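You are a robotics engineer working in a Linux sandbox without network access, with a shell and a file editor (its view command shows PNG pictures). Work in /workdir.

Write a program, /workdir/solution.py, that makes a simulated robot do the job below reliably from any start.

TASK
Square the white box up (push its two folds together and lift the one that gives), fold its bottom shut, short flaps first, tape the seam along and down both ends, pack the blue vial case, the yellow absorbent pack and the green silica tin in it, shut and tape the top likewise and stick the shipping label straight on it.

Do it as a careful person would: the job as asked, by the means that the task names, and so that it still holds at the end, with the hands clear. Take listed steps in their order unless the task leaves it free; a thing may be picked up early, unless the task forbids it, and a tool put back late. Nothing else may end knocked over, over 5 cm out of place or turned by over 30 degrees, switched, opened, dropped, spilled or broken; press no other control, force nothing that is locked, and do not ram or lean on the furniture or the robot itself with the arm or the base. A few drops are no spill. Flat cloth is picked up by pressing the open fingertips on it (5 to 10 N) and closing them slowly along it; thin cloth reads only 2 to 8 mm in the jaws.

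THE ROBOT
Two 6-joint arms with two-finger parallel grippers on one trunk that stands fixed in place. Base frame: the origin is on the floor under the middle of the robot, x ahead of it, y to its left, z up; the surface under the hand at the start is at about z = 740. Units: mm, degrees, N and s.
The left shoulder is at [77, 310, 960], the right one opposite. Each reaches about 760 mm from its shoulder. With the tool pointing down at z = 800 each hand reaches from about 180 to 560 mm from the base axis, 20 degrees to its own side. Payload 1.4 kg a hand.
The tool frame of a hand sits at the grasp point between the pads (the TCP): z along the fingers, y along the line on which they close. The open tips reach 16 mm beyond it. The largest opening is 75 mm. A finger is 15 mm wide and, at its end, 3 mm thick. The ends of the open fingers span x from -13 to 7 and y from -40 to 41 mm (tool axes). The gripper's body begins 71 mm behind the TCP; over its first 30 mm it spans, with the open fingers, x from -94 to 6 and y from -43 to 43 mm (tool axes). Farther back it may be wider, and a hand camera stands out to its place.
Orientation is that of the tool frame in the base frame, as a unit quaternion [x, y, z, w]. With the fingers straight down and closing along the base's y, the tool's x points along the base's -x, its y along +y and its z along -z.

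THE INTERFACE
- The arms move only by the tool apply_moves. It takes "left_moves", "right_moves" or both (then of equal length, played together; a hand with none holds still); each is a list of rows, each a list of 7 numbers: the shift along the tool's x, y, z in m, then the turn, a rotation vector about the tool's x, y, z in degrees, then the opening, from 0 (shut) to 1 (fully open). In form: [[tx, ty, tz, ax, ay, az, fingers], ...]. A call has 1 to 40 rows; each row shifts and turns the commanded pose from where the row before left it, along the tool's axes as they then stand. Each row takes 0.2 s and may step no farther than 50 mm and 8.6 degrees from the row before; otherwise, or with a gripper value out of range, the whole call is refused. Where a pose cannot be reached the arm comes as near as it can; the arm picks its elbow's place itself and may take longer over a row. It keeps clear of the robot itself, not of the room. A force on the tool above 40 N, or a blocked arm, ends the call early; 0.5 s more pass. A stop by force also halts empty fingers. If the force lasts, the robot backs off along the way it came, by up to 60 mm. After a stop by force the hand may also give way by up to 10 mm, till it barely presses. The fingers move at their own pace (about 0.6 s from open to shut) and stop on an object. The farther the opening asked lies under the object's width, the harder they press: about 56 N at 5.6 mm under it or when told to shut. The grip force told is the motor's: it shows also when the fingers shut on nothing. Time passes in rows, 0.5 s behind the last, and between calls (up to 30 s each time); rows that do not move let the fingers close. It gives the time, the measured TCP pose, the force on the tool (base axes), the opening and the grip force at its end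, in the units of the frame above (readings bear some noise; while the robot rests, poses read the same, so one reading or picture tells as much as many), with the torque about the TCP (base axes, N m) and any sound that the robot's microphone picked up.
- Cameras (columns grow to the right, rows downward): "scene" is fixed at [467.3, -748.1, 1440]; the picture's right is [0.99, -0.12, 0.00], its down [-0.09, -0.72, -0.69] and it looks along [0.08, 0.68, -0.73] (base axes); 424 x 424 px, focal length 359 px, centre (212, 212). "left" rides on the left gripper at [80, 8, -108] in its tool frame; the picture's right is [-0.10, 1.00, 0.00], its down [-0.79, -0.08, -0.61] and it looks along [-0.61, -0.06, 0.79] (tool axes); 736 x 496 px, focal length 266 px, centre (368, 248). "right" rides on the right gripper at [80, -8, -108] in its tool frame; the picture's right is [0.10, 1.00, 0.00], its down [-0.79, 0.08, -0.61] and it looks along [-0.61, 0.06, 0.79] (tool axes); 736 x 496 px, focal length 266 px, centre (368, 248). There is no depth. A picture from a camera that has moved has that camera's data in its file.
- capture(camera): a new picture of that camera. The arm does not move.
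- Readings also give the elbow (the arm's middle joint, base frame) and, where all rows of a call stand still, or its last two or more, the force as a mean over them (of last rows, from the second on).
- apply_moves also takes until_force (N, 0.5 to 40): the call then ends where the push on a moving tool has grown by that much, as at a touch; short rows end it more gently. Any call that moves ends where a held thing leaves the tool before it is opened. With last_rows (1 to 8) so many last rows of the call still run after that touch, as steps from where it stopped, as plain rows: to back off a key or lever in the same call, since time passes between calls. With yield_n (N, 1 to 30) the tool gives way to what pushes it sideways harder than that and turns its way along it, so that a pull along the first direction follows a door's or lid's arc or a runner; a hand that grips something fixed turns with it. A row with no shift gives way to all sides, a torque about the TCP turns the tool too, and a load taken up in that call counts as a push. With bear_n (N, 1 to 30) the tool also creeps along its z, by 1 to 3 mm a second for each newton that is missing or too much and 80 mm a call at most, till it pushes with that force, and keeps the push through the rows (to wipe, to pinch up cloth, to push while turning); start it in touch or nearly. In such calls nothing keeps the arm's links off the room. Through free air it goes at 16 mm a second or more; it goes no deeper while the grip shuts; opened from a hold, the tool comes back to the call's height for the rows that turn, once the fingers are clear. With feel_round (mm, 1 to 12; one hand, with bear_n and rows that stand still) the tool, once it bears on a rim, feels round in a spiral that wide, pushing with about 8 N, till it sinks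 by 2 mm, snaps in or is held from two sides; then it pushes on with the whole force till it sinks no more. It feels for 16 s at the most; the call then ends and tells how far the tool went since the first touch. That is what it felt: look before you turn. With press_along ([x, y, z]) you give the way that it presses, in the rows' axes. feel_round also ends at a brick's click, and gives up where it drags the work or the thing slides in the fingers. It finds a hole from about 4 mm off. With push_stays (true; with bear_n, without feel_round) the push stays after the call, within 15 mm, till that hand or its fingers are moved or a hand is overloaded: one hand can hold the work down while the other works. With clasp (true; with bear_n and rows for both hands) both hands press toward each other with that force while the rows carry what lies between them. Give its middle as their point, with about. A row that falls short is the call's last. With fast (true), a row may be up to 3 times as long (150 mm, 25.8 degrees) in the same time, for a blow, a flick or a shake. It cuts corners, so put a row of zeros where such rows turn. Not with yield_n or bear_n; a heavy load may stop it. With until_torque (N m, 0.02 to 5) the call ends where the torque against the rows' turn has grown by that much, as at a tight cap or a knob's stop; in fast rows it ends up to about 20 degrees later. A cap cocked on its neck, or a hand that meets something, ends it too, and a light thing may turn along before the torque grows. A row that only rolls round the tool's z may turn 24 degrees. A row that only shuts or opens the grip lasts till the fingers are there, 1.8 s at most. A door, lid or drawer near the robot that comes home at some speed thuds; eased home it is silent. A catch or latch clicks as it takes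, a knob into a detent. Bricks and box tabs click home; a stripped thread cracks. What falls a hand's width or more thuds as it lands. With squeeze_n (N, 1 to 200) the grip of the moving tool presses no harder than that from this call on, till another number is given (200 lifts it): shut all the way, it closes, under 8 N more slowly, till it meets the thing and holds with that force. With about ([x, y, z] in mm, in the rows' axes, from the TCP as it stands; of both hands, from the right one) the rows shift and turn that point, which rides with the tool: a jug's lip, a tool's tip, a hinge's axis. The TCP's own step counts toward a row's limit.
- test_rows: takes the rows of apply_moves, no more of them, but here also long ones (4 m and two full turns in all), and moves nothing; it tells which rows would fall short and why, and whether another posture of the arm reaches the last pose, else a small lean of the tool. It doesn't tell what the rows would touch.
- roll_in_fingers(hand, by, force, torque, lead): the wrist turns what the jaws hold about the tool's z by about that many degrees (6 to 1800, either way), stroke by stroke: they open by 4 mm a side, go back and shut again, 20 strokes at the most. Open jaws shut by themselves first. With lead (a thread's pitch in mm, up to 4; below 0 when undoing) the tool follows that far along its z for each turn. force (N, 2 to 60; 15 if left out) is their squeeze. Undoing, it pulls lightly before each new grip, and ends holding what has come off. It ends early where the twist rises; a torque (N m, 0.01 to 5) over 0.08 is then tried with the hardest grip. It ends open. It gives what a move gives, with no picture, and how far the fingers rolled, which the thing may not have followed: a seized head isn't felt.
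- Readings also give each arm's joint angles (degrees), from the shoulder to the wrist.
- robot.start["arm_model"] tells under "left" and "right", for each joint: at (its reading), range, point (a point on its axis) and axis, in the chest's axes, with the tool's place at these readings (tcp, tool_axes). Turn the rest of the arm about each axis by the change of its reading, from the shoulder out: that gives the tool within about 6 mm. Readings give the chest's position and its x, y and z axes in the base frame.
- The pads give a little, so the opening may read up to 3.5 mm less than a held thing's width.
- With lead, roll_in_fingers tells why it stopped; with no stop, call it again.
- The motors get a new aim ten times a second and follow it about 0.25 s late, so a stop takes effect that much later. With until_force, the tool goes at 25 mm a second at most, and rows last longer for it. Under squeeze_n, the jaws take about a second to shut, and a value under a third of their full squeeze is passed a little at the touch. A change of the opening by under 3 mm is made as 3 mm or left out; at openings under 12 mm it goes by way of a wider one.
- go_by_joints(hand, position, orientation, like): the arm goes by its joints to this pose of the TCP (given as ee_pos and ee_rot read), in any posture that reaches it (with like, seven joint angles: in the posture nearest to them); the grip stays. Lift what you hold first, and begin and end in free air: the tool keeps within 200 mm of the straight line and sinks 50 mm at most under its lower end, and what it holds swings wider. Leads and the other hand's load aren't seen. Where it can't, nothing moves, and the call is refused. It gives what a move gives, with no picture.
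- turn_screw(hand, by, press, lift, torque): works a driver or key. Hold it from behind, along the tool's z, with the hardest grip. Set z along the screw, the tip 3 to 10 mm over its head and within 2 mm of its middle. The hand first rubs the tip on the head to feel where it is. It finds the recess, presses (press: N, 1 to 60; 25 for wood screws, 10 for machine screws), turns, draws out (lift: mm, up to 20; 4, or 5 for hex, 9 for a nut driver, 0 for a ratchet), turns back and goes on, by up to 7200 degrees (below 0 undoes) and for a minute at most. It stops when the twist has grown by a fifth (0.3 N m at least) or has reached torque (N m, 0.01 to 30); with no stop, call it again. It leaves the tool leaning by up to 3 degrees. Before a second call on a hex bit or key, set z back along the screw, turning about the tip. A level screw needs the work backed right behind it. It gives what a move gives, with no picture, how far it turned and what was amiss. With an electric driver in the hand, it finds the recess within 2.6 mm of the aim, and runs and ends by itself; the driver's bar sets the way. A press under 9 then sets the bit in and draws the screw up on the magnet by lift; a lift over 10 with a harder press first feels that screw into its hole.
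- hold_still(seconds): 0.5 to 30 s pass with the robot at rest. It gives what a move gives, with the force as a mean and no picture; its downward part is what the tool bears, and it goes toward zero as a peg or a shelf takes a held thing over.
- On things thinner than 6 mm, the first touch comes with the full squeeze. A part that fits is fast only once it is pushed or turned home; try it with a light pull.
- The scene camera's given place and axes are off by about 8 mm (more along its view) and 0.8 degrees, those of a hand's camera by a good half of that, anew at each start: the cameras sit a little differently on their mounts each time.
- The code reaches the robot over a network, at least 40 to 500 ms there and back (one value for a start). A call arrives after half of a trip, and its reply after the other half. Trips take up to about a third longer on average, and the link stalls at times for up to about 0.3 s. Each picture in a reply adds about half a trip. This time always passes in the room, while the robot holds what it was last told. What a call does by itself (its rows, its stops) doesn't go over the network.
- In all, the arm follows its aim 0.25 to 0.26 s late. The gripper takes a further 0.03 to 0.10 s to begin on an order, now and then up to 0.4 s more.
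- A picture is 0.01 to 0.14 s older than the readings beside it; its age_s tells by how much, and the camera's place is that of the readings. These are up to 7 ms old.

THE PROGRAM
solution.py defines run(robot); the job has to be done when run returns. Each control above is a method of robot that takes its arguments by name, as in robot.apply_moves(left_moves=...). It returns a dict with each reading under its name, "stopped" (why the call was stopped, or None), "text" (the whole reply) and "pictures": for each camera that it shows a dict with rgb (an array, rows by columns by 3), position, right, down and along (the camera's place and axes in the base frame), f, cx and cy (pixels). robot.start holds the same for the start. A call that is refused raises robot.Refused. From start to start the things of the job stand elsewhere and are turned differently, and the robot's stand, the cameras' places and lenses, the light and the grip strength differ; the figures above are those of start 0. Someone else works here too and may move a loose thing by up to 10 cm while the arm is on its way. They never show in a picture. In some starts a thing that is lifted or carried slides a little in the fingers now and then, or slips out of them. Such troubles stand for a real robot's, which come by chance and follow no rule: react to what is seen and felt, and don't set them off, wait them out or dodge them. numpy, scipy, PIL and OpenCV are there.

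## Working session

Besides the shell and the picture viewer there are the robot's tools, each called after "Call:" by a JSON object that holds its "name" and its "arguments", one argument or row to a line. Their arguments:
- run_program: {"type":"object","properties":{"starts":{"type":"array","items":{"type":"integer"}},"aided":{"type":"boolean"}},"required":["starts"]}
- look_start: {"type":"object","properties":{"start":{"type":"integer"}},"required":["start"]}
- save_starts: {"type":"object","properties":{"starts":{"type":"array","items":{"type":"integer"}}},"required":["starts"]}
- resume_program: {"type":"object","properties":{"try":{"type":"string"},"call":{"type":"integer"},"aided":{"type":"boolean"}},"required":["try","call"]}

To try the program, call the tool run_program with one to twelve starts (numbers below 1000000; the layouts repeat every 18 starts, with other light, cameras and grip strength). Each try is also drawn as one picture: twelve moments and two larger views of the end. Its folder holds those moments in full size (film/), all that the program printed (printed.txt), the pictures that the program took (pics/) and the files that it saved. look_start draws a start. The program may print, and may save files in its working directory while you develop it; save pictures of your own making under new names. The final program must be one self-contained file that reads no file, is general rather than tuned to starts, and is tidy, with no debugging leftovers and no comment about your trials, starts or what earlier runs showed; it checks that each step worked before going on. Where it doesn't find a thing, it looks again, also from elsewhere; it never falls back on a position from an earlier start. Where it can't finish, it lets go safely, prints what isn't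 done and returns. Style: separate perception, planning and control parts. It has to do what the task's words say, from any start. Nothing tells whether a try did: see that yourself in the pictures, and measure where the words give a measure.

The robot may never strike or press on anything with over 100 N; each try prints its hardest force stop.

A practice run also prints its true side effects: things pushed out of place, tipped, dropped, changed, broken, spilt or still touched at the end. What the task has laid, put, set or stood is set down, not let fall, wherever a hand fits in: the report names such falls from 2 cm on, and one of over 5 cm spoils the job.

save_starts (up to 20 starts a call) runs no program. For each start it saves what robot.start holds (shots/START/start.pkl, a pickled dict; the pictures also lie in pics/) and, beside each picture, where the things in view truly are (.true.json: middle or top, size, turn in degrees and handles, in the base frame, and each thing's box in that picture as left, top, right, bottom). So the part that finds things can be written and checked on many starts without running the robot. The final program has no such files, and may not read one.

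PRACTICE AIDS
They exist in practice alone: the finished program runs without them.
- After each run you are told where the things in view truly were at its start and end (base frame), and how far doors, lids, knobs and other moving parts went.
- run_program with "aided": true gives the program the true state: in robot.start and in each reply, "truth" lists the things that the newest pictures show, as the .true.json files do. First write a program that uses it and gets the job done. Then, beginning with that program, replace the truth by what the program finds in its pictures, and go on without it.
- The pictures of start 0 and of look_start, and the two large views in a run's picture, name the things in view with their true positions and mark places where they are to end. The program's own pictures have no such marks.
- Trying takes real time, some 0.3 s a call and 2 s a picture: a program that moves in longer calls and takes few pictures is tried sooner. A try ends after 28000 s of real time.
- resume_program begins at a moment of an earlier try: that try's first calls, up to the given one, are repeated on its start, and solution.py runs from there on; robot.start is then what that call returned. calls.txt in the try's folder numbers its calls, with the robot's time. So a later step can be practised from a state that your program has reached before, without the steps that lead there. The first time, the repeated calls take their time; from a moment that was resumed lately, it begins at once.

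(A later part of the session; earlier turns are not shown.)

View /workdir/runs/090_start1/film.png

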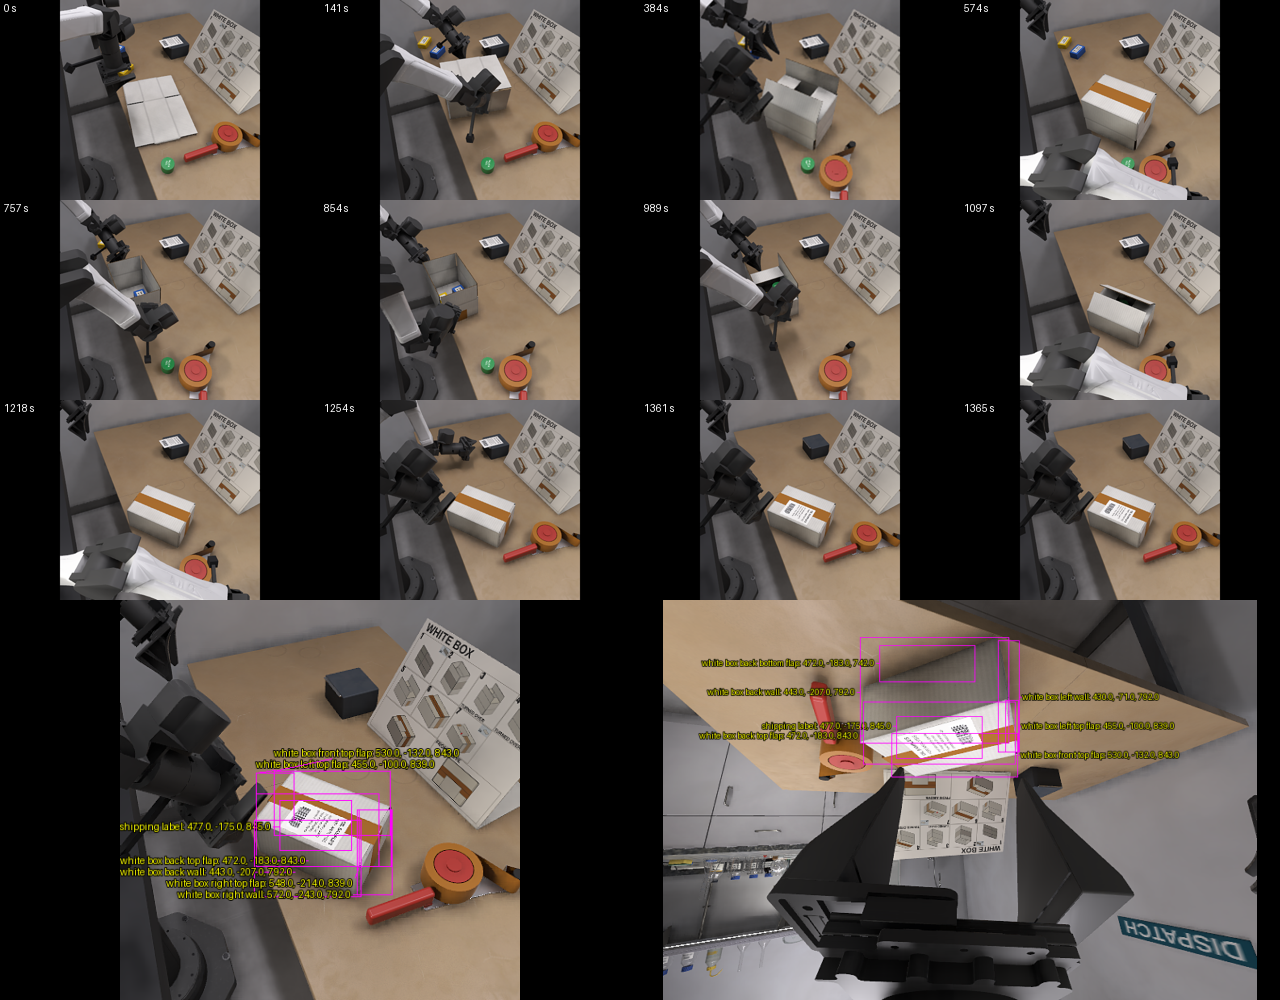

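```bash
cd /workdir; ls runs | tail -8; wc -l src/*.py; free -m; (dmesg 2>/dev/null | tail -5); cat /sys/fs/cgroup/memory.max /sys/fs/cgroup/memory.events /sys/fs/cgroup/memory.peak 2>/dev/null
```

```text
086_start4
087_start4
088_start4
089_start4
090_start0
090_start1
090_start2
090_start3
   209 src/a_geometry.py
    79 src/b_shapes.py
   243 src/c_models.py
   580 src/d_perception.py
   104 src/e_planning.py
   231 src/e_planning2.py
   483 src/e_planning3.py
   210 src/f_control.py
   468 src/g_job.py
  2607 total
               total        used        free      shared  buff/cache   available
Mem:            3984         308        3756          13          86        3676
Swap:              0           0           0
```

```bash
cd /workdir; cat src/d_perception.py
```

```text
# ======================================================================================
# Perception
# ======================================================================================

CAMERAS = (*HANDS, "scene")

# Hue, its half range, and the least and greatest saturation, after white balance.
TINTS = {"table": (31, 13, 0.17, 0.44), "orange": (27, 9, 0.48, 1), "yellow": (46, 9, 0.42, 1),
         "red": (2, 14, 0.36, 1), "green": (138, 25, 0.25, 1), "blue": (225, 20, 0.36, 1)}


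class View:
    """A picture, with the frame of its camera (right, down, along) and the robot's place in it."""

    def __init__(self, name, picture, camera, robot, white, nearest=110):
        self.name, self.picture, self.rgb = name, picture, picture["rgb"]
        self.camera, self.white, self.nearest = camera, white, nearest
        self.focal, self.centre = picture["f"], vec(picture["cx"], picture["cy"]) - 0.5
        self.free = np.ones(self.rgb.shape[:2], np.uint8)
        for pixel, depth, radius in zip(*self.project(robot.centres), robot.radii) if robot else ():
            if depth > radius + 12 and np.abs(pixel).max() < 3000:
                size = (radius + 6) * self.focal / np.sqrt(depth ** 2 - radius ** 2) + 2
                cv2.circle(self.free, tuple(pixel.astype(int).tolist()), int(size), 0, -1)
        self.free[:3] = self.free[-3:] = self.free[:, :3] = self.free[:, -3:] = 0
        self._maps = {}

    def project(self, points, camera=None):
        local = (camera or self.camera).inverse @ points
        return local[..., :2] / np.maximum(local[..., 2:], 1) * self.focal + self.centre, local[..., 2]

    def rays(self, pixels):
        """Directions in the camera's own axes."""
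        pixels = np.atleast_2d(pixels)
        return unit(np.column_stack([(pixels - self.centre) / self.focal, np.ones(len(pixels))]))

    def read(self, image, pixels):
        limit = vec(image.shape[1] - 1, image.shape[0] - 1)
        index = np.clip(pixels + 0.5, 0, limit).astype(int)
        return image[index[..., 1], index[..., 0]]

    def unhidden(self, points, blocks):
        """Which points no block hides."""
        shown = np.ones(len(points), bool)
        reach = 1 - 3.0 / np.linalg.norm(points - self.camera.p, axis=1)
        for frame, half in blocks:
            start = frame.inverse @ self.camera.p
            step = frame.inverse @ points - start + 1e-9
            half = np.maximum(half - 1.0, 0.01)
            a, b = (-half - start) / step, (half - start) / step
            enter, leave = np.minimum(a, b).max(1), np.maximum(a, b).min(1)
            shown &= ~((enter < leave) & (enter < reach) & (leave > 0))
        return shown

    def shows(self, points, blocks=()):
        pixels, depth = self.project(points)
        return (depth > self.nearest) & (self.read(self.free, pixels) > 0) & self.unhidden(points, blocks)

    @cached_property
    def hsv(self):
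        smooth = cv2.GaussianBlur((self.rgb / self.white).astype(np.float32), (0, 0), 0.8)
        hsv = cv2.cvtColor(smooth, cv2.COLOR_RGB2HSV)
        hsv[..., 2] /= np.percentile(hsv[..., 2], 97)
        return hsv

    @cached_property
    def tones(self):
        """The picture on a scale on which steps in the shade count nearly as much as lit ones."""
        return cv2.GaussianBlur(np.log(self.rgb.astype(np.float32) + 40), (0, 0), 0.7)

    def coloured(self, colour):
        if colour not in self._maps:
            hue, saturation, value = self.hsv.transpose(2, 0, 1)
            if colour in TINTS:
                middle, span, low, high = TINTS[colour]
                mask = (np.abs(wrap(hue - middle)) < span) & (saturation > low) & (saturation <= high) & (value > 0.1)
            else:
                mask = {"white": (saturation < 0.15) & (value > 0.68), "dark": value < 0.38, "pale": value > 0.58,
                        "grey": (saturation < 0.17) & (value > 0.2)}[colour]
            self._maps[colour] = mask & (self.free > 0)
        return self._maps[colour]

    def likeness(self, colour, blur):
        """1 on this colour, -1 on bare table, 0 where the picture tells nothing."""
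        if (colour, blur) not in self._maps:
            image = self.coloured(colour).astype(np.float32) - self.coloured("table")
            self._maps[colour, blur] = cv2.GaussianBlur(image, (0, 0), blur)
        return self._maps[colour, blur]

    def edge_field(self, blur):
        """The edges of the picture, smeared out, as vectors at twice their direction."""
        if blur not in self._maps:
            dx, dy = (cv2.Sobel(self.tones, -1, *order) / 8 for order in ((1, 0), (0, 1)))
            field = np.dstack([(dy * dy - dx * dx).mean(2), -2 * (dx * dy).mean(2)])
            power = np.linalg.norm(field, axis=2)
            strongest = cv2.dilate(power, np.ones((5, 5), np.uint8))
            field *= (self.free / (strongest + 0.02 ** 2))[..., None]
            self._maps[blur] = cv2.GaussianBlur(field, (0, 0), blur) * np.hypot(1, 1.1 * blur)
        return self._maps[blur]

    def crossings(self, points, tangents, reach):
        """Looks across each edge of a model for the edge in the picture.

        Gives where it is, the direction across it, and whether one was found.
        """
        pixels = self.project(points)[0]
        along = unit(self.project(points + tangents)[0] - pixels + 1e-9)
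        across = along[:, ::-1] * (1, -1)
        steps = np.arange(-reach - 1, reach + 1.01, 0.5)
        profile = 0
        for beside in (-1.5, 0, 1.5):
            where = (pixels + along * beside)[:, None] + across[:, None] * steps[:, None]
            profile += cv2.remap(self.tones, where.astype(np.float32), None, cv2.INTER_LINEAR,
                                 borderMode=cv2.BORDER_REPLICATE) / 3
        slope = np.sqrt(((profile[:, 2:] - profile[:, :-2]) ** 2).mean(2))
        before, here, after = slope[:, :-2], slope[:, 1:-1], slope[:, 2:]
        worth = np.where((here >= before) & (here > after) & (here > 0.014),
                         np.sqrt(here) * np.exp(-(steps[2:-2] / reach) ** 2), 0)
        best = np.arange(len(points)), worth.argmax(1)
        fraction = (after - before)[best] / (2 * (2 * here - before - after)[best] + 1e-9)
        offset = steps[2:-2][best[1]] + 0.5 * np.clip(fraction, -1, 1)
        return pixels + across * offset[:, None], across, worth[best] > 0

    @cached_property
    def features(self):
        sift = cv2.SIFT_create(1200, contrastThreshold=0.02)
        points, words = sift.detectAndCompute(cv2.cvtColor(self.rgb, cv2.COLOR_RGB2GRAY), self.free)
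        if words is None:
            return np.zeros((0, 3)), np.zeros((0, 128))
        return self.rays(np.array([p.pt for p in points]) - 0.25), np.sqrt(words / words.sum(1, keepdims=True))


# --- fitting models to views ----------------------------------------------------------

def edge_match(view, points, tangents, blur):
    """How well the picture has an edge, running the same way, at each point."""
    pixels = view.project(points)[0]
    x, y = np.moveaxis(unit(view.project(points + tangents)[0] - pixels + 1e-9), -1, 0)
    field = view.read(view.edge_field(blur), pixels)
    return np.minimum(field[..., 0] * (x * x - y * y) + field[..., 1] * 2 * x * y, 1)


def skin_match(view, points, colours, blur):
    """How well the picture has the right colour at each point."""
    pixels, match = view.project(points)[0], np.zeros(points.shape[:-1])
    for colour in set(colours):
        match[..., colours == colour] = view.read(view.likeness(colour, blur), pixels[..., colours == colour, :])
    return match


def agreement(model, views, blocks=(), blur=1):
    """A score by which to choose among models of the same thing."""
    blocks, total = [*model.blocks, *blocks], 0.0
    for view in views:
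        edges, skin = view.shows(model.edges, blocks), view.shows(model.skin, blocks)
        total += (edge_match(view, model.edges[edges], model.tangents[edges], blur) - 0.2).sum()
        total += np.minimum(skin_match(view, model.skin[skin], model.colours[skin], blur), 0.2).sum()
    return total


def nudged(frame, values):
    return frame @ Frame((values[0], values[1], 0), rot_z(values[2]))


def search(form, guess, reach, turn, views, blocks=()):
    """The frame, shifted and turned in its own plane from a guess, in which a form suits the views best."""
    random, placed = np.random.default_rng(0), form.at(guess)
    blocks = [*placed.blocks, *blocks]
    seen = [(view, *(random.permutation(np.flatnonzero(view.unhidden(points, blocks)))[:most]
                     for points, most in ((placed.edges, 120), (placed.skin, 60)))) for view in views]

    def score(trials, blur):
        turns, total = np.array([rot_z(-angle) for angle in trials[:, 2]]) @ guess.R.T, np.zeros(len(trials))
        places = (guess @ (trials * vec(1, 1, 0)))[:, None]
        for view, edges, skin in seen:
            total += edge_match(view, places + form.edges[edges] @ turns, form.tangents[edges] @ turns, blur).sum(1)
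            total += skin_match(view, places + form.skin[skin] @ turns, form.colours[skin], blur).sum(1)
        return total

    limits = vec(reach, reach, turn)
    width = limits / 4
    trials = np.vstack([ZERO, random.uniform(-1, 1, (200 + 8 * int(reach + turn), 3)) * limits])
    for blur in (7, 4, 4, 2, 1):
        best = trials[np.argsort(-score(trials, blur))[:10]]
        trials = np.vstack([best, np.repeat(best, 16, 0) + random.normal(0, 1, (160, 3)) * width])
        width = width / 2
    return nudged(guess, best[0])


def edge_pairs(model, view, blocks, reach):
    """The edge points that the view shows and has an edge for, with that edge, and how many it shows."""
    shown = np.flatnonzero(view.shows(model.edges, [*model.blocks, *blocks]))
    if not len(shown):
        return shown, np.zeros((0, 2)), np.zeros((0, 2)), 0
    pixels, across, found = view.crossings(model.edges[shown], model.tangents[shown], reach)
    return shown[found], pixels[found], across[found], len(shown)


def refine(build, spreads, views, blocks=()):
    """Fits the numbers that build a model, all nought at first, to the edges in the views."""
    values = np.zeros(len(spreads))
    for reach in (6, 4, 3):
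        model = build(values)
        pairs = [(view, *edge_pairs(model, view, blocks, reach)[:3]) for view in views]
        slopes = np.dstack([build(values + step * 0.1).edges - model.edges for step in np.eye(len(values))]) * 10

        def misfit(change):
            edges = model.edges + slopes @ change
            return np.concatenate([((view.project(edges[index])[0] - pixels) * across).sum(1)
                                   for view, index, pixels, across in pairs])

        values = values + robust_step(misfit, values, spreads, reach / 2.5)
    return values


def robust_step(misfit, values, spreads, scale):
    """The change of the values that makes the misfits small, giving large ones little weight."""
    count, base = len(values), misfit(0 * values)
    slopes = np.column_stack([misfit(step * 0.01) - base for step in np.eye(count)]) * 100
    prior, change = 1 / np.asarray(spreads, float) ** 2, np.zeros(count)
    for _ in range(6):
        weights = 0.15 / (1 + ((base + slopes @ change) / scale) ** 2) ** 2
        change = -np.linalg.solve(slopes.T * weights @ slopes + np.diag(prior),
                                  slopes.T @ (weights * base) + prior * values)
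    return change


# The shares of a model's edges that must be found in the views to accept it, and to look no further.
LIKELY, SURE = 0.56, 0.78


def support(model, views, blocks=()):
    """The share of a model's edges that the views bear out, and how many they show.

    The share is none if its colours are amiss; grey does not count, as it takes on the table's tint in the shade.
    """
    blocks, misses, shown, likeness = [*model.blocks, *blocks], [], 0, []
    for view in views:
        index, pixels, across, count = edge_pairs(model, view, blocks, 4)
        misses += list(np.abs(((view.project(model.edges[index])[0] - pixels) * across).sum(1)))
        shown += count
        skin = view.shows(model.skin, blocks) & (model.colours != "grey")
        likeness += list(skin_match(view, model.skin[skin], model.colours[skin], 1))
    found = np.clip((4.0 - np.array(misses)) / 2.8, 0, 1).sum()
    return found / max(shown, 25) * (np.sum(likeness) >= 0.3 * len(likeness)), shown


def share_coloured(points, colour, views, blocks):
    """The share of the points, as often as they are seen, that have a colour; None if hardly any is seen."""
    seen = np.concatenate([view.read(view.coloured(colour), view.project(points[view.shows(points, blocks)])[0])
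                           for view in views])
    return seen.mean() if len(seen) > len(points) / 3 else None


def locate(form, guess, reach, turn, views, blocks=()):
    found = search(form, guess, reach, turn, views, blocks) if reach else guess
    if reach > 40 or turn > 30:
        found = search(form, found, 20, 15, views, blocks)
    return nudged(found, refine(lambda values: form.at(nudged(found, values)), (8, 8, 8), views, blocks))


def fit_thing(guess, reach, turn, views, blocks):
    if guess.name == BOX:
        return fit_carton(guess, reach, turn, views, blocks)
    return guess.at(locate(guess.form, guess.place, reach, 1 if guess.name == TIN else turn, views, blocks))


def fit_carton(guess, reach, turn, views, blocks):
    """The box near a guess, with the lean of its walls and the angles of the flaps that are ajar."""
    def best(cartons):
        return max(cartons, key=lambda carton: agreement(carton.model, views, blocks)
                   - 0.15 * np.abs(np.subtract(carton.flaps, guess.flaps)).sum())

    loose = not guess.bottom_shut and guess.flaps != SHUT
    leans = guess.lean + (vec(-24, -12, 0, 12, 24) if loose and guess.tip == 90 else vec(0))
    cartons = [replace(guess, lean=lean) for lean in leans]
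    found = best(c.at(locate(c.form, c.place, reach, turn, views, blocks)) for c in cartons)
    ajar = np.isin(guess.flaps, (0, 90), invert=True)
    for flap in np.flatnonzero(ajar):
        found = best(found.folded(angle, flap) for angle in range(-11, 96, 4))

    def build(values):
        return replace(found, place=nudged(found.place, values), lean=found.lean + values[3] * loose,
                       flaps=tuple(found.flaps + values[4:] * ajar))

    return build(refine(lambda values: build(values).model, (6, 6, 4, 4, 4, 4, 4, 4), views, blocks))


def fit_across(model, direction, views, blocks):
    """How far in a direction a model has to be shifted to suit the views, if it does so anywhere near."""
    shifted = {shift: model.at(Frame(direction * shift)) for shift in range(-30, 31)}
    best = max(shifted, key=lambda shift: agreement(shifted[shift], views, blocks, 2))
    return best if support(shifted[best], views, blocks)[0] > LIKELY else None


# --- calibration ----------------------------------------------------------------------

# How far an arm's joint readings and its camera's place and turn may be off, and how much
# further the camera may stray in any one posture.
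ARM_SPREADS = vec(0.7, 0.6, 0.6, 1.5, 2, 2.5, 0.8, 0.8, 1.5, 0.3, 0.3, 0.3)
STRAY_SPREADS = vec(1.2, 1.2, 1.2, 0.18, 0.18, 0.18)


def adjusted(frame, values):
    return frame @ Frame(values[:3], rot(values[3:]))


def align_camera(views, model, spreads, blocks=()):
    """The true frame of the camera that took these views, from a model whose place is known."""
    given = views[0].camera

    def score(values):
        for view in views:
            view.camera = adjusted(given, values)
        return sum(edge_match(view, model.edges, model.tangents, 2).sum() for view in views)

    values = max(np.random.default_rng(0).normal(0, 1.3, (600, 6)) * spreads, key=score)
    for reach in (6, 4, 3, 3):
        score(values)
        pairs = [(view, *edge_pairs(model, view, blocks, reach)[:3]) for view in views]

        def misfit(change):
            camera = adjusted(given, values + change)
            return 2 * np.concatenate([((view.project(model.edges[index], camera)[0] - pixels) * across).sum(1)
                                       for view, index, pixels, across in pairs])

        values = values + robust_step(misfit, values, spreads, reach)
    score(values)
    return views[0].camera


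def mount_from_fingers(hand, views):
    """Where a hand's camera sits, from the open fingers, which alone stay put in its pictures."""
    blend = np.percentile([view.rgb for view in views], 70, axis=0).astype(np.uint8)
    view = View(hand, {**views[0].picture, "rgb": blend}, camera_mount(hand), None, views[0].white, 25)
    return align_camera([view], fingers_model(), vec(3, 3, 5.5, 0.3, 0.3, 0.3))


def matched_rays(views):
    """Pairs of rays from two views to the same feature, with the numbers of the views."""
    numbers, rays = [], []
    for (i, a), (j, b) in combinations(enumerate(view.features for view in views), 2):
        if min(len(a[0]), len(b[0])) > 2:
            distance = 2 - 2 * a[1] @ b[1].T
            nearest, rows = np.argpartition(distance, 1, axis=1), np.arange(len(distance))
            clear = distance[rows, nearest[:, 0]] < 0.6 * distance[rows, nearest[:, 1]]
            clear &= distance.argmin(0)[nearest[:, 0]] == rows
            numbers += [(i, j)] * clear.sum()
            rays.append(np.stack([a[0][clear], b[0][nearest[clear, 0]]], axis=1))
    every = len(numbers) // 3000 + 1
    return np.array(numbers)[::every], np.concatenate(rays)[::every]


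class Calibration:
    """Finds the errors of the joint readings from the hands' views of the same features and things."""

    def __init__(self, views, readings, mounts):
        self.views, self.readings, self.mounts = views, readings, mounts
        self.numbers, self.rays = matched_rays(views)
        self.errors = np.zeros(24 + 6 * len(views))
        self.spreads = np.concatenate([ARM_SPREADS, ARM_SPREADS, np.tile(STRAY_SPREADS, len(views))])

    def result(self, hand, errors=None):
        """The offsets of the arm's joints and the mount of its camera."""
        own = (self.errors if errors is None else errors)[12 * HANDS.index(hand):][:12]
        return own[:6], adjusted(self.mounts[hand], own[6:])

    def _cameras(self, errors):
        arms = {hand: self.result(hand, errors) for hand in HANDS}
        return [adjusted(tool_at(view.name, q + arms[view.name][0]) @ arms[view.name][1], stray)
                for view, q, stray in zip(self.views, self.readings, errors[24:].reshape(-1, 6))]

    def _ray_misfit(self, cameras):
        places, turns = np.array([c.p for c in cameras]), np.array([c.R for c in cameras])
        a, b = np.einsum("nkij,nkj->kni", turns[self.numbers], self.rays)
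        base = unit(places[self.numbers[:, 0]] - places[self.numbers[:, 1]])
        size = np.sqrt((np.cross(a, base) ** 2 + np.cross(b, base) ** 2).sum(1))
        return (np.cross(a, b) * base).sum(1) / size * self.views[0].focal

    def _correct(self, change):
        self.errors = self.errors + change
        for view, camera in zip(self.views, self._cameras(self.errors)):
            view.camera = camera

    def fit_features(self):
        for scale in (30, 14, 6, 3):
            self._correct(robust_step(lambda change: self._ray_misfit(self._cameras(self.errors + change)) * 4 / scale,
                                      self.errors, self.spreads, 4))

    def fit_things(self, things):
        """Adds the edges of things of known size, which fix the height; gives the things anew."""
        shifts, count = np.zeros(3 * len(things)), len(self.errors)

        def placed(values):
            return [thing.at(nudged(thing.place, v)) for thing, v in zip(things, values.reshape(-1, 3))]

        def model(values):
            return joined(*(thing.model for thing in placed(values)))

        for reach in (9, 6, 4, 3, 3):
            pairs = [edge_pairs(model(shifts), view, TRUNK, reach)[:3] for view in self.views]

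            def misfit(change):
                cameras, edges = self._cameras(self.errors + change[:count]), model(shifts + change[count:]).edges
                return np.concatenate([3 * self._ray_misfit(cameras)] + [
                    1.5 * ((view.project(edges[index], camera)[0] - pixels) * across).sum(1)
                    for view, camera, (index, pixels, across) in zip(self.views, cameras, pairs)])

            change = robust_step(misfit, np.concatenate([self.errors, shifts]),
                                 np.concatenate([self.spreads, np.full(len(shifts), 20)]), reach)
            self._correct(change[:count])
            shifts = shifts + change[count:]
        return placed(shifts)


def white_of(views):
    """The colour that a camera gives to the box, the brightest thing in the middle of the table."""
    grid = np.array(list(product(range(330, 640, 6), range(-300, 300, 6), [TABLE])))
    tints = []
    for view in views:
        shades = view.read(view.rgb, view.project(grid[view.shows(grid)])[0]).astype(float)
        if len(shades) > 300:
            bright = np.median(shades[shades[:, 2] >= np.percentile(shades[:, 2], 85)], axis=0)
            tints.append(bright / bright.mean())
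    return np.median(tints, axis=0) if tints else np.ones(3)


# --- finding things on the table ------------------------------------------------------

GRID_X, GRID_Y = np.arange(220, 900, 5), np.arange(-760, 800, 5)
GRID = np.array(list(product(GRID_X, GRID_Y, [TABLE]))).reshape(len(GRID_X), len(GRID_Y), 3)
# By which colours, at what height and over what width a thing is first made out, and how far
# from there and from straight it is then sought.
CLUES = {FLAT: (["white"], 9, 250, 50, 45), CASE: (["blue"], 15, 60, 30, 90), PACK: (["yellow"], 12, 60, 30, 90),
         TIN: (["green"], 15, 40, 30, 1), GUN: (["orange", "red"], 30, 110, 30, 180),
         FEEDER: (["dark"], 0, 100, 60, 45), LEAFLET: (["grey"], 0, 250, 130, 20),
         BOX: (["grey"], 0, 160, 70, 45)}


def colour_map(views, colours, height):
    """For each spot of the grid, the share of the views in which it has one of these colours."""
    points = GRID.reshape(-1, 3) + UP * height
    votes, seen = np.zeros(len(points)), np.zeros(len(points))
    for view in views:
        shown, pixels = view.shows(points, TRUNK), view.project(points)[0]
        votes += shown * sum(view.read(view.coloured(colour), pixels) for colour in colours)
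        seen += shown
    return (votes / (seen + 0.3)).reshape(GRID.shape[:2])


class Bench:
    """What is known of the table and of the things on it."""

    def __init__(self):
        self.things = {}
        self.near, self.right, self.left = GRID_X[0], GRID_Y[0], GRID_Y[-1]

    @property
    def table(self):
        return block((self.near + 400, (self.left + self.right) / 2, TABLE - 50), (800, self.left - self.right, 100))

    @property
    def fixtures(self):
        """The trunk, and the wall that may stand at the table's left edge."""
        return [*TRUNK, block((self.near + 200, self.left + 90, TABLE + 400), (1400, 200, 1000))]

    def blocks(self, *without):
        """Everything that stands on the table or about it."""
        return self.fixtures + [b for name, thing in self.things.items() if name not in without for b in thing.model.blocks]

    def put(self, thing):
        self.things[thing.name] = thing

    def inset(self, points):
        """How far points lie inside the table's edges."""
        x, y = points[..., 0], points[..., 1]
        return np.minimum(x - self.near, np.minimum(y - self.right, self.left - y))

    def measure_table(self, views):
        bare = colour_map(views, ["table"], 0) > 0.45
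        rows, columns = np.flatnonzero(bare.sum(1) > 30), np.flatnonzero(bare.sum(0) > 12)
        if not len(rows) or not len(columns):
            raise Trouble("the table is not to be seen")
        self.near, self.right, self.left = GRID_X[rows[0]], GRID_Y[columns[0]], GRID_Y[columns[-1]]

    def spot(self, name, views):
        """Where on the table the thing's colours show best, if anywhere."""
        colours, height, width = CLUES[name][:3]
        within = self.inset(GRID) > 25 * (name in (FEEDER, LEAFLET, BOX))
        if name in (FLAT, BOX, LEAFLET):
            within &= (GRID[..., 0] > 700) if name == LEAFLET else (GRID[..., 0] < 640)
        share = cv2.GaussianBlur(colour_map(views, colours, height) * within, (0, 0), width / 15)
        return GRID.reshape(-1, 3)[share.argmax()] if share.max() > 0.2 else None

    def find(self, name, views, others=()):
        """Looks for a thing as it is expected, then anywhere, also in the other states given.

        Tells whether it was found.
        """
        blocks, known = self.blocks(name), self.things.get(name)

        def guesses():
            if known:
                yield [(known, 0, 0), *((thing, 20, 8) for thing in (known, *others))]
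                yield [(thing, 105, 25) for thing in (known, *others)]
            spot = self.spot(name, views)
            if spot is not None:
                place = level(750 if name == LEAFLET else spot[0], spot[1], known.place.yaw if known else 0)
                yield [(thing.at(place), *CLUES[name][3:]) for thing in (known or Thing(name, place), *others)]

        best, most = None, 0
        for group in guesses():
            for guess in group:
                thing = fit_thing(*guess, views, blocks)
                share, shown = support(thing.model, views, blocks)
                if share > LIKELY and (share - 0.45) * shown > 1.1 * most:
                    best, most, sure = thing, (share - 0.45) * shown, share > SURE
            if best and sure:
                break
        if best:
            self.put(best)
        return bool(best)

    def review(self, views, *without):
        """Finds anew the things that the views show to have left their places."""
        for name, thing in list(self.things.items()):
            if name not in without and name in LOOSE:
                share, shown = support(thing.model, views, self.blocks(name))
                if shown > 25 and share < LIKELY:
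                    self.find(name, views)


class Eyes:
    """Takes pictures and knows where the cameras truly are."""

    def __init__(self, robot, arms):
        self.robot, self.arms = robot, arms
        self.mounts = {hand: camera_mount(hand) for hand in HANDS}
        self.white = {name: np.ones(3) for name in CAMERAS}
        self.scene = None

    def look(self, *names, hiding=HANDS):
        """Views from the cameras named, or from all, without the parts in which the hiding arms show."""
        robot = balls(*(arm_shape(hand, self.arms.joints(hand), self.arms.width(hand) / FULL_OPENING)
                        for hand in hiding))
        views = []
        for name in names or CAMERAS:
            picture = self.robot.capture(camera=name)["pictures"][name]
            if name in HANDS:
                camera = self.arms.tool(name) @ self.mounts[name]
            else:
                camera = self.scene or Frame(picture["position"], axes(picture["along"], picture["right"]))
            views.append(View(name, picture, camera, robot, self.white[name]))
        return views

    def calibrate(self, views, readings, bench):
        """From the survey's views and the joint readings that go with those of the hands."""
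        of = {name: [view for view in views if view.name == name] for name in CAMERAS}
        self.white = {name: white_of(of[name]) for name in CAMERAS}
        for view in views:
            view.white = self.white[view.name]
        close = [view for view in views if view.name in HANDS]
        fit = Calibration(close, readings, {hand: mount_from_fingers(hand, of[hand]) for hand in HANDS})
        fit.fit_features()
        spots = {name: bench.spot(name, close) for name in (FLAT, *ITEM_SIZE)}
        rough = [fit_thing(Thing(name, level(*spot[:2], 0)), *CLUES[name][3:], close[::3], TRUNK)
                 for name, spot in spots.items() if spot is not None]
        if not rough:
            raise Trouble("neither the box nor what goes in it is to be seen")
        for thing in fit.fit_things(rough):
            bench.put(thing)
        self.mounts = {hand: fit.result(hand)[1] for hand in HANDS}
        self.arms.recalibrate({hand: fit.result(hand)[0] for hand in HANDS})
        bench.measure_table(close)
        for name in (*LOOSE, LEAFLET, FLAT):
            if not bench.find(name, close):
                bench.things.pop(name, None)
        known = joined(*(thing.model for thing in bench.things.values()))
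        self.scene = align_camera(of["scene"], known, vec(6, 6, 10, 0.7, 0.7, 0.7), TRUNK)
```

```bash
cd /workdir; cat src/g_job.py
```

```text
# ======================================================================================
# The job
# ======================================================================================

# Postures of the left arm from which its camera sees the table; the right arm mirrors them.
SURVEY = ((-29, -42, 145, 18, 24, -59), (-53, -42, 149, 23, -53, 20), (-25, 15, 95, 50, 0, -25),
          (14, 10, 95, 58, 0, 0), (16, 10, 104, 29, 63, 99), (-55, -15, 111, 70, -19, 95),
          (30, 30, 103, 62, 60, -81), (-10, -25, 125, 45, 10, 0))
LOOKOUTS = (SURVEY[7], SURVEY[0], SURVEY[1], SURVEY[3])
UNKNOWN_TABLE = [block((900, 0, 790), (1280, 2000, 100)), block((900, 0, 900), (520, 2000, 400))]


class Worker:
    """Looks, makes room, and picks things up and puts them down."""

    def __init__(self, robot):
        self.arms = Arms(robot)
        self.eyes = Eyes(robot, self.arms)
        self.bench = Bench()
        self.things = self.bench.things
        self.homes = {}

    @property
    def free_hands(self):
        return [hand for hand in HANDS if not self.arms.load[hand]]

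    def travel(self, **goals):
        self.arms.travel([*self.bench.blocks(), self.bench.table], **goals)

    def survey(self):
        for hand in HANDS:
            self.arms.anchor(hand)
        views, readings = [], []
        for posture in SURVEY:
            self.arms.travel(TRUNK + UNKNOWN_TABLE, **postured(posture, HANDS))
            views += self.eyes.look(*(CAMERAS if posture in LOOKOUTS[::2] else HANDS))
            readings += [self.arms.readings(hand) for hand in HANDS]
        self.eyes.calibrate(views, readings, self.bench)
        for name in (FLAT, *LOOSE):
            if name not in self.things:
                self.see(name)

    def lookouts(self):
        """Gives the views from where the hands are, and then those from one place after another."""
        yield self.eyes.look()
        for posture in LOOKOUTS:
            self.travel(**postured(posture, self.free_hands))
            yield self.eyes.look()

    def glance(self, name, views, *states):
        """Looks for a thing in some views, and tells whether it was found."""
        self.bench.review(views, name)
        return self.bench.find(name, views, states)

    def seek(self, name, *states):
        return any(self.glance(name, views, *states) for views in accumulate(self.lookouts()))

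    def see(self, name, *states):
        if not self.seek(name, *states):
            raise Trouble(f"the {name} is not to be seen")
        return self.things[name]

    def shown_as(self, colour, points):
        """The share of some points that are seen to have a colour."""
        for views in self.lookouts():
            share = share_coloured(points, colour, views, self.bench.blocks())
            if share is not None:
                return share
        raise Trouble("the work is not to be seen")

    def make_room(self, recipe, name, *also):
        """Moves what has to be moved for a recipe, and gives it with all its values settled."""
        for _ in range(7):
            plan = Planner(self.bench, *(self.things[one] for one in (name, *also))).plan(recipe)
            if plan.in_the_way:
                self.set_aside(plan.in_the_way[0], plan.script.sweep)
            elif plan.place:
                self.shift(name, plan.place)
            else:
                return recipe.given(**plan.values)
            recipe = recipe.like(plan.values)
        raise Trouble(f"no room can be made to work on the {name}")

    def prepare(self, recipe, *names):
        """Takes the hands to the first pose of a recipe, and gives it settled for the things as seen from there."""
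        for _ in range(4):
            settled = self.make_room(recipe, *names)
            before = [self.things[name] for name in names]
            self.travel(**settled(*before)["ready"][0].aims)
            if not has_moved(before[-1], self.see(names[-1])):
                self.travel(**settled(*(self.things[name] for name in names))["ready"][0].aims)
                return settled
        raise Trouble(f"the {names[-1]} does not stay where it is")

    def script(self, recipe, *names):
        return self.prepare(recipe, *names)(*(self.things[name] for name in names))

    def shift(self, name, goal):
        script = self.script((dragging if name == FLAT else shifting).given(goal=goal), name)
        self.arms.follow(script["take"], 5)
        self.arms.follow(script["shift"], 7, 2)
        self.bench.put(self.things[name].at(goal))
        self.arms.follow(script["leave"])
        self.see(name)

    def pick_up(self, name, hand, script):
        self.arms.follow(script["take"], 10)
        self.arms.grip(HOLDING[name].squeeze, **{hand: 0.0})
        if abs(self.arms.width(hand) - HOLDING[name].width) > 7:
            raise Trouble(f"the {name} is not in the fingers")
        self.homes.setdefault(name, self.things[name].place)
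        self.arms.load[hand] = Load(self.things.pop(name), script.grasp, HOLDING[name].weight)
        self.arms.follow(script["lift"], 10)
        self.check_hold(hand)

    def holds(self, hand):
        return abs(self.arms.width(hand) - HOLDING[self.arms.load[hand].thing.name].width) < 7

    def check_hold(self, hand):
        if not self.holds(hand):
            raise Trouble(f"the {self.arms.load[hand].thing.name} has slipped from the fingers")

    def put_down(self, hand, place):
        """Sets what a hand carries down from just above a place, and lets go of it."""
        thing, grasp, _ = self.arms.load[hand]
        self.arms.move(5, **{hand: place @ grasp})
        self.arms.load[hand] = None
        self.bench.put(thing.at(place))
        self.arms.grip(**{hand: HOLDING[thing.name].opening})
        self.arms.move(12, **{hand: (place @ grasp).backed(75)})

    def move_thing(self, name, hand, recipe, *beside):
        script = self.script(recipe, *beside, name)
        self.pick_up(name, hand, script)
        self.arms.follow(script["carry"], 20, 5)
        self.put_down(hand, script.result.place)
        self.see(name)

    def set_aside(self, name, sweep):
        item = self.things[name]
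        hand = nearer_hand(item)
        spot = Planner(self.bench, item).free_spot(hand, sweep)
        self.move_thing(name, hand, setting_aside.given(hand=hand, spot=spot))

    def put_back(self, hand):
        """Sets what a hand carries down where it was taken from."""
        thing, grasp, _ = self.arms.load[hand]
        self.travel(**{**REST, hand: (thing.place @ grasp).raised(60)})
        self.check_hold(hand)
        self.put_down(hand, thing.place)

    def let_go(self):
        """Frees both hands after a mishap and takes them to rest."""
        self.arms.relax(*HANDS)
        for hand in HANDS:
            if self.arms.load[hand] and not self.holds(hand):
                self.arms.load[hand] = None
        for hand in self.free_hands:
            with suppress(Trouble):
                self.arms.withdraw(hand)
        for hand in HANDS:
            if self.arms.load[hand] and self.arms.load[hand].thing.name != LABEL:
                self.put_back(hand)
        self.travel(**REST)


def postured(posture, hands):
    return {hand: Aim(tool_at(hand, mirrored(hand, posture)), 1.0) for hand in hands}


def has_moved(before, after, by=16, turned_by=8):
    distance, angle = before.place.apart(after.place)
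    return distance > by or angle > turned_by


def nearer_hand(thing):
    return "left" if thing.place.p[1] > 0 else "right"


ATTEMPTS = 5


class Job(Worker):
    """The steps of the task. Each can be taken up again from the state in which a mishap has left it."""

    def __init__(self, robot):
        super().__init__(robot)
        self.packed = set()

    def steps(self):
        return [("find the things", self.survey),
                ("square the box up", self.square_up),
                ("stand the box on end", self.stand_up),
                ("fold the bottom's short flaps in", self.fold_short),
                ("shut and tape the bottom", self.shut_and_tape),
                ("turn the box over", self.turn_over),
                *((f"pack the {name}", partial(self.pack, name)) for name in STOWAGE),
                ("fold the top's short flaps in", self.fold_short),
                ("shut and tape the top", self.shut_and_tape),
                ("put the tape gun back", self.return_gun),
                ("stick the label on", self.stick_label)]

    def persist(self, step):
        for attempt in range(ATTEMPTS):
            try:
                if attempt and self.things:
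                    self.recover()
                return step()
            except Trouble as trouble:
                print(f"A try failed, as {trouble}.")
        raise Trouble(f"{ATTEMPTS} tries in a row failed")

    def recover(self):
        """Frees the hands and finds out how the box stands and where things that were lost now are."""
        self.let_go()
        if FLAT in self.things and not self.seek(FLAT):
            self.bench.put(Carton(BOX, self.things.pop(FLAT).place @ lying(30), tip=90.0, lean=60.0))
        if BOX in self.things:
            self.see(BOX, *self.box.upsets)
        if GUN not in self.things:
            self.see(GUN)
        for name in set(ITEM_SIZE) - set(self.things) - self.packed:
            if self.seek(name) and BOX in self.things and self.box.surrounds(self.things[name]):
                del self.things[name]

    @property
    def box(self):
        return self.things[BOX]

    def change_box(self, **changes):
        self.bench.put(replace(self.box, **changes))

    def tip_of(self, hand):
        return self.arms.tool(hand) @ self.arms.aim[hand].at

    def lift_fold(self):
        """Brings the fold of the flat box half way up, and gives the script by which that goes on."""
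        recipe = self.prepare(opening.given(height=UPPER_LAYER), FLAT)
        flat, height, wanted = self.things[FLAT], UPPER_LAYER + 2, UPPER_LAYER
        self.arms.follow(recipe(flat)["sound"], 4)
        table = self.tip_of("right")[2]
        for _ in range(9):
            script = recipe(flat, height=height)
            self.arms.follow(script["take"], 4)
            reached, span = self.tip_of("right")[2] - table, self.tip_of("left") - self.tip_of("right")
            if self.arms.pushing("right") @ unit(span) < 5:
                self.arms.move(8, left=script["take"][0].aims["left"], right=script["ready"][0].aims["right"])
                height, wanted = height - 3, wanted - 0.7
                continue
            if abs(reached - wanted) < 0.8:
                self.arms.follow(script["lift"], 5)
                if np.linalg.norm(self.tip_of("left") - self.tip_of("right")) < np.linalg.norm(span) - 9:
                    self.things.pop(FLAT)
                    return script
                self.arms.follow(script["lift"][-2:2:-1] + script["take"][-1:], 5)
                wanted += 1.0
            self.arms.follow(script["take"][-2::-1], 5)
            height += wanted - reached
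        raise Trouble("the fold does not give")

    def square_up(self):
        if FLAT in self.things:
            script = self.lift_fold()
        elif self.box.lean > 30:
            script = self.script(opening.given(height=-6).here(), BOX)
            self.arms.follow(script["sound"][:1] + script["take"] + script.get("lift", []), 4)
        else:
            return
        self.bench.put(script.result)
        self.arms.follow(script["raise"] + script["clear"], 5)
        self.travel(left=REST["left"])
        self.arms.follow(script["over"], 6)
        if self.see(BOX, *self.box.upsets[2:]).lean > 30:
            raise Trouble("the box has sprung back too far")

    def stand_up(self):
        self.square_up()
        if self.box.tip == 0:
            return
        script = self.script(standing_up, BOX)
        self.arms.follow(script["take"], 8)
        self.arms.grip(25, left=0.0, right=0.0)
        self.arms.follow(script["turn"], 8, 2.5)
        self.arms.follow(script["rest"], 3)
        self.arms.grip(3, left=0.0, right=0.0)
        self.arms.follow(script["swing"], 3)
        before = self.box
        self.bench.put(script.result)
        self.arms.grip(left=0.5, right=0.5)
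        self.arms.follow(script["leave"], 10)
        if self.see(BOX, before).tip != 0:
            raise Trouble("the box has not stood up")

    def lay_down(self):
        script, before = self.script(laying_down, BOX), self.box
        self.arms.follow(script["take"], 4)
        self.arms.follow(script["turn"], 6)
        self.bench.put(script.result)
        self.arms.follow(script["leave"], 4)
        if self.see(BOX, before).tip != 90:
            raise Trouble("the box has not lain down")

    def turn_over(self):
        if not self.box.bottom_shut:
            self.change_box(tip=180.0, lean=0.0, flaps=UPRIGHT, bottom_shut=True)
        if self.box.tip == 180:
            self.lay_down()
        self.stand_up()

    def bend(self, recipe, hand, flap):
        script = self.script(recipe.given(hand=hand, flap=flap), BOX)
        self.bench.put(script.result)
        self.arms.follow(script["take"], 10)
        self.arms.follow(script["bend"], 6, 4, squeeze=25)
        self.arms.follow(script["leave"], 12)

    def push_flaps(self, recipe):
        script = self.script(recipe, BOX)
        self.bench.put(script.result)
        self.arms.follow(script["fold"], 6, 4)
        self.arms.follow(script["leave"], 10, 4)
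        return self.see(BOX).flaps

    def fold_short(self):
        self.make_room(folding_short, BOX)
        for hand, flap in zip(HANDS, SHORT_FLAPS):
            if self.box.flaps[flap] < 10:
                self.bend(bending_short, hand, flap)
        if min(self.push_flaps(folding_short)[:2]) < 70:
            raise Trouble("a short flap has sprung back too far")
        self.bench.put(self.box.folded(90, *SHORT_FLAPS))

    def fold_long(self):
        for flap in LONG_FLAPS:
            if self.box.flaps[flap] < 20:
                self.bend(bending_long, "left", flap)
        if min(self.push_flaps(folding_long)[2:]) < 36:
            raise Trouble("a long flap has sprung back too far")

    def shut_and_tape(self):
        if GUN not in self.homes:
            self.move_thing(GUN, "right", parking_gun)
        self.make_room(taping.given(grasp=WORKING_GRASP), BOX, GUN)
        if min(self.box.flaps[2:]) < 36:
            self.fold_long()
            self.make_room(taping.given(grasp=WORKING_GRASP), BOX, GUN)
        self.take_gun()
        self.tape()
        self.put_back("right")
        self.see(GUN)
        if self.shown_as("orange", self.see(BOX).frame @ SEAM) < 0.85:
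            self.bench.put(self.box.folded(65, *LONG_FLAPS))
            raise Trouble("the tape does not cover the seam")

    def take_gun(self):
        try:
            script = self.script(taking_gun, GUN)
        except NoRoom:
            self.move_thing(GUN, "right", parking_gun)
            script = self.script(taking_gun, GUN)
        self.pick_up(GUN, "right", script)

    def check_box(self, views):
        before = self.box
        if not self.bench.find(BOX, views) or has_moved(before, self.box):
            raise Trouble("the box has been moved")

    def tape(self):
        gun, grasp, _ = self.arms.load["right"]
        recipe = taping.given(**Planner(self.bench, self.box, gun).plan(taping.given(grasp=grasp).here()).values)
        self.travel(**recipe(self.box, gun, grasp=grasp)["ready"][0].aims)
        self.check_hold("right")
        view = self.eyes.look("left", hiding=["left"])
        self.check_box(view + self.eyes.look("scene"))
        held = self.arms.aim["right"].tool @ grasp.inverse
        off = fit_across(LOOSE_TAPE.at(held), held.R[:, 2], view, self.box.model.blocks)
        if off is None:
            raise Trouble("the tape gun is not where it should be in the fingers")
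        for name, poses in recipe(self.box, gun, grasp=grasp.shifted(-off * UP)).items():
            self.arms.follow(poses, 8 if name in ("ready", "brace", "leave") else 4)
        self.change_box(flaps=SHUT)

    def return_gun(self):
        home = self.things[GUN].at(self.homes[GUN])
        if has_moved(home, self.things[GUN]):
            self.move_thing(GUN, "right", returning_gun.given(home=home.place), BOX)
        if has_moved(home, self.things[GUN], 30, 15):
            raise Trouble("the tape gun is not back in its place")

    def carry_in(self, name):
        try:
            recipe = self.prepare(packing.given(hand=nearer_hand(self.things[name])), BOX, name)
        except NoRoom:
            self.set_aside(name, bulk(self.box.model))
            recipe = self.prepare(packing.given(hand=nearer_hand(self.things[name])), BOX, name)
        item, hand = self.things[name], recipe.values["hand"]
        script = recipe(self.box, item)
        self.pick_up(name, hand, script)
        self.travel(**{hand: script["above"][0].aims[hand]._replace(grip=0.0)})
        self.check_hold(hand)
        self.check_box(self.eyes.look())
        script = recipe(self.box, item)
        way_in = [pose.aims[hand]._replace(grip=0.0) for pose in script["above"] + script["lower"]]
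        self.arms.move(10, **{hand: way_in[:-1]})
        self.arms.move(5, **{hand: way_in[-1]})
        self.arms.load[hand] = None
        self.arms.grip(**{hand: script["leave"][0].aims[hand].grip})
        self.arms.follow(script["leave"], 12)

    def pack(self, name):
        if name in self.things:
            self.carry_in(name)
        view = self.eyes.look(self.prepare(peering, BOX).values["hand"])
        if (share_coloured(self.box.frame @ INSIDE, MODELS[name].colours[0], view, ()) or 0) < 0.02:
            raise Trouble(f"the {name} is not to be seen in the box")
        self.packed.add(name)

    def peel_label(self):
        recipe = self.make_room(peeling, FEEDER)
        self.make_room(labelling.given(grasp=recipe(self.things[FEEDER]).grasp), BOX)
        script = self.script(peeling.like(recipe.values).given(flipped=recipe.values["flipped"]), FEEDER)
        feeder = self.things[FEEDER].place
        self.arms.follow(script["take"], 5)
        self.arms.grip(left=0.0)
        if self.arms.width("left") > 1.5:
            raise Trouble("the fingers have caught the feeder's edge")
        self.arms.follow(script["peel"], 5)
        if (share_coloured(feeder @ LABEL_BED, "pale", self.eyes.look("left"), ()) or 0) > 0.35:
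            raise Trouble("the label has not come off the feeder")
        self.bench.put(Thing(BARE_FEEDER, self.things.pop(FEEDER).place))
        self.arms.load["left"] = Load(Thing(LABEL, feeder), script.grasp, 0)

    def lay_label(self):
        script = self.script(labelling.given(grasp=self.arms.load["left"].grasp).here(), BOX)
        self.arms.load["left"] = None
        self.arms.follow(script["lay"], 4)
        self.arms.follow(script["press"], 6)
        self.arms.follow(script["let go"], 4)
        self.travel(**script["away"][0].aims)
        self.arms.follow(script["dab"], 14)
        self.travel(**REST)

    def stick_label(self):
        if FEEDER in self.things:
            self.peel_label()
        if self.arms.load["left"]:
            self.lay_label()
        box = self.see(BOX).frame
        if all(self.shown_as("orange", box @ (UNDER_LABEL * vec(1, half, 1))) > 0.15 for half in (-1, 1)):
            raise Trouble("the label is not where it should be on the box")


def run(robot):
    job = Job(robot)
    steps = job.steps()
    try:
        while steps:
            job.persist(steps[0][1])
            steps.pop(0)
    except Exception as failure:
        print(f"Giving up, as {failure}. Not done: " + "; ".join(what for what, _ in steps) + ".")
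        for tidy in (job.let_go, job.return_gun) if job.homes.get(GUN) else (job.let_go,):
            with suppress(Exception):
                tidy()
    else:
        print("The box is packed, taped and labelled.")
```

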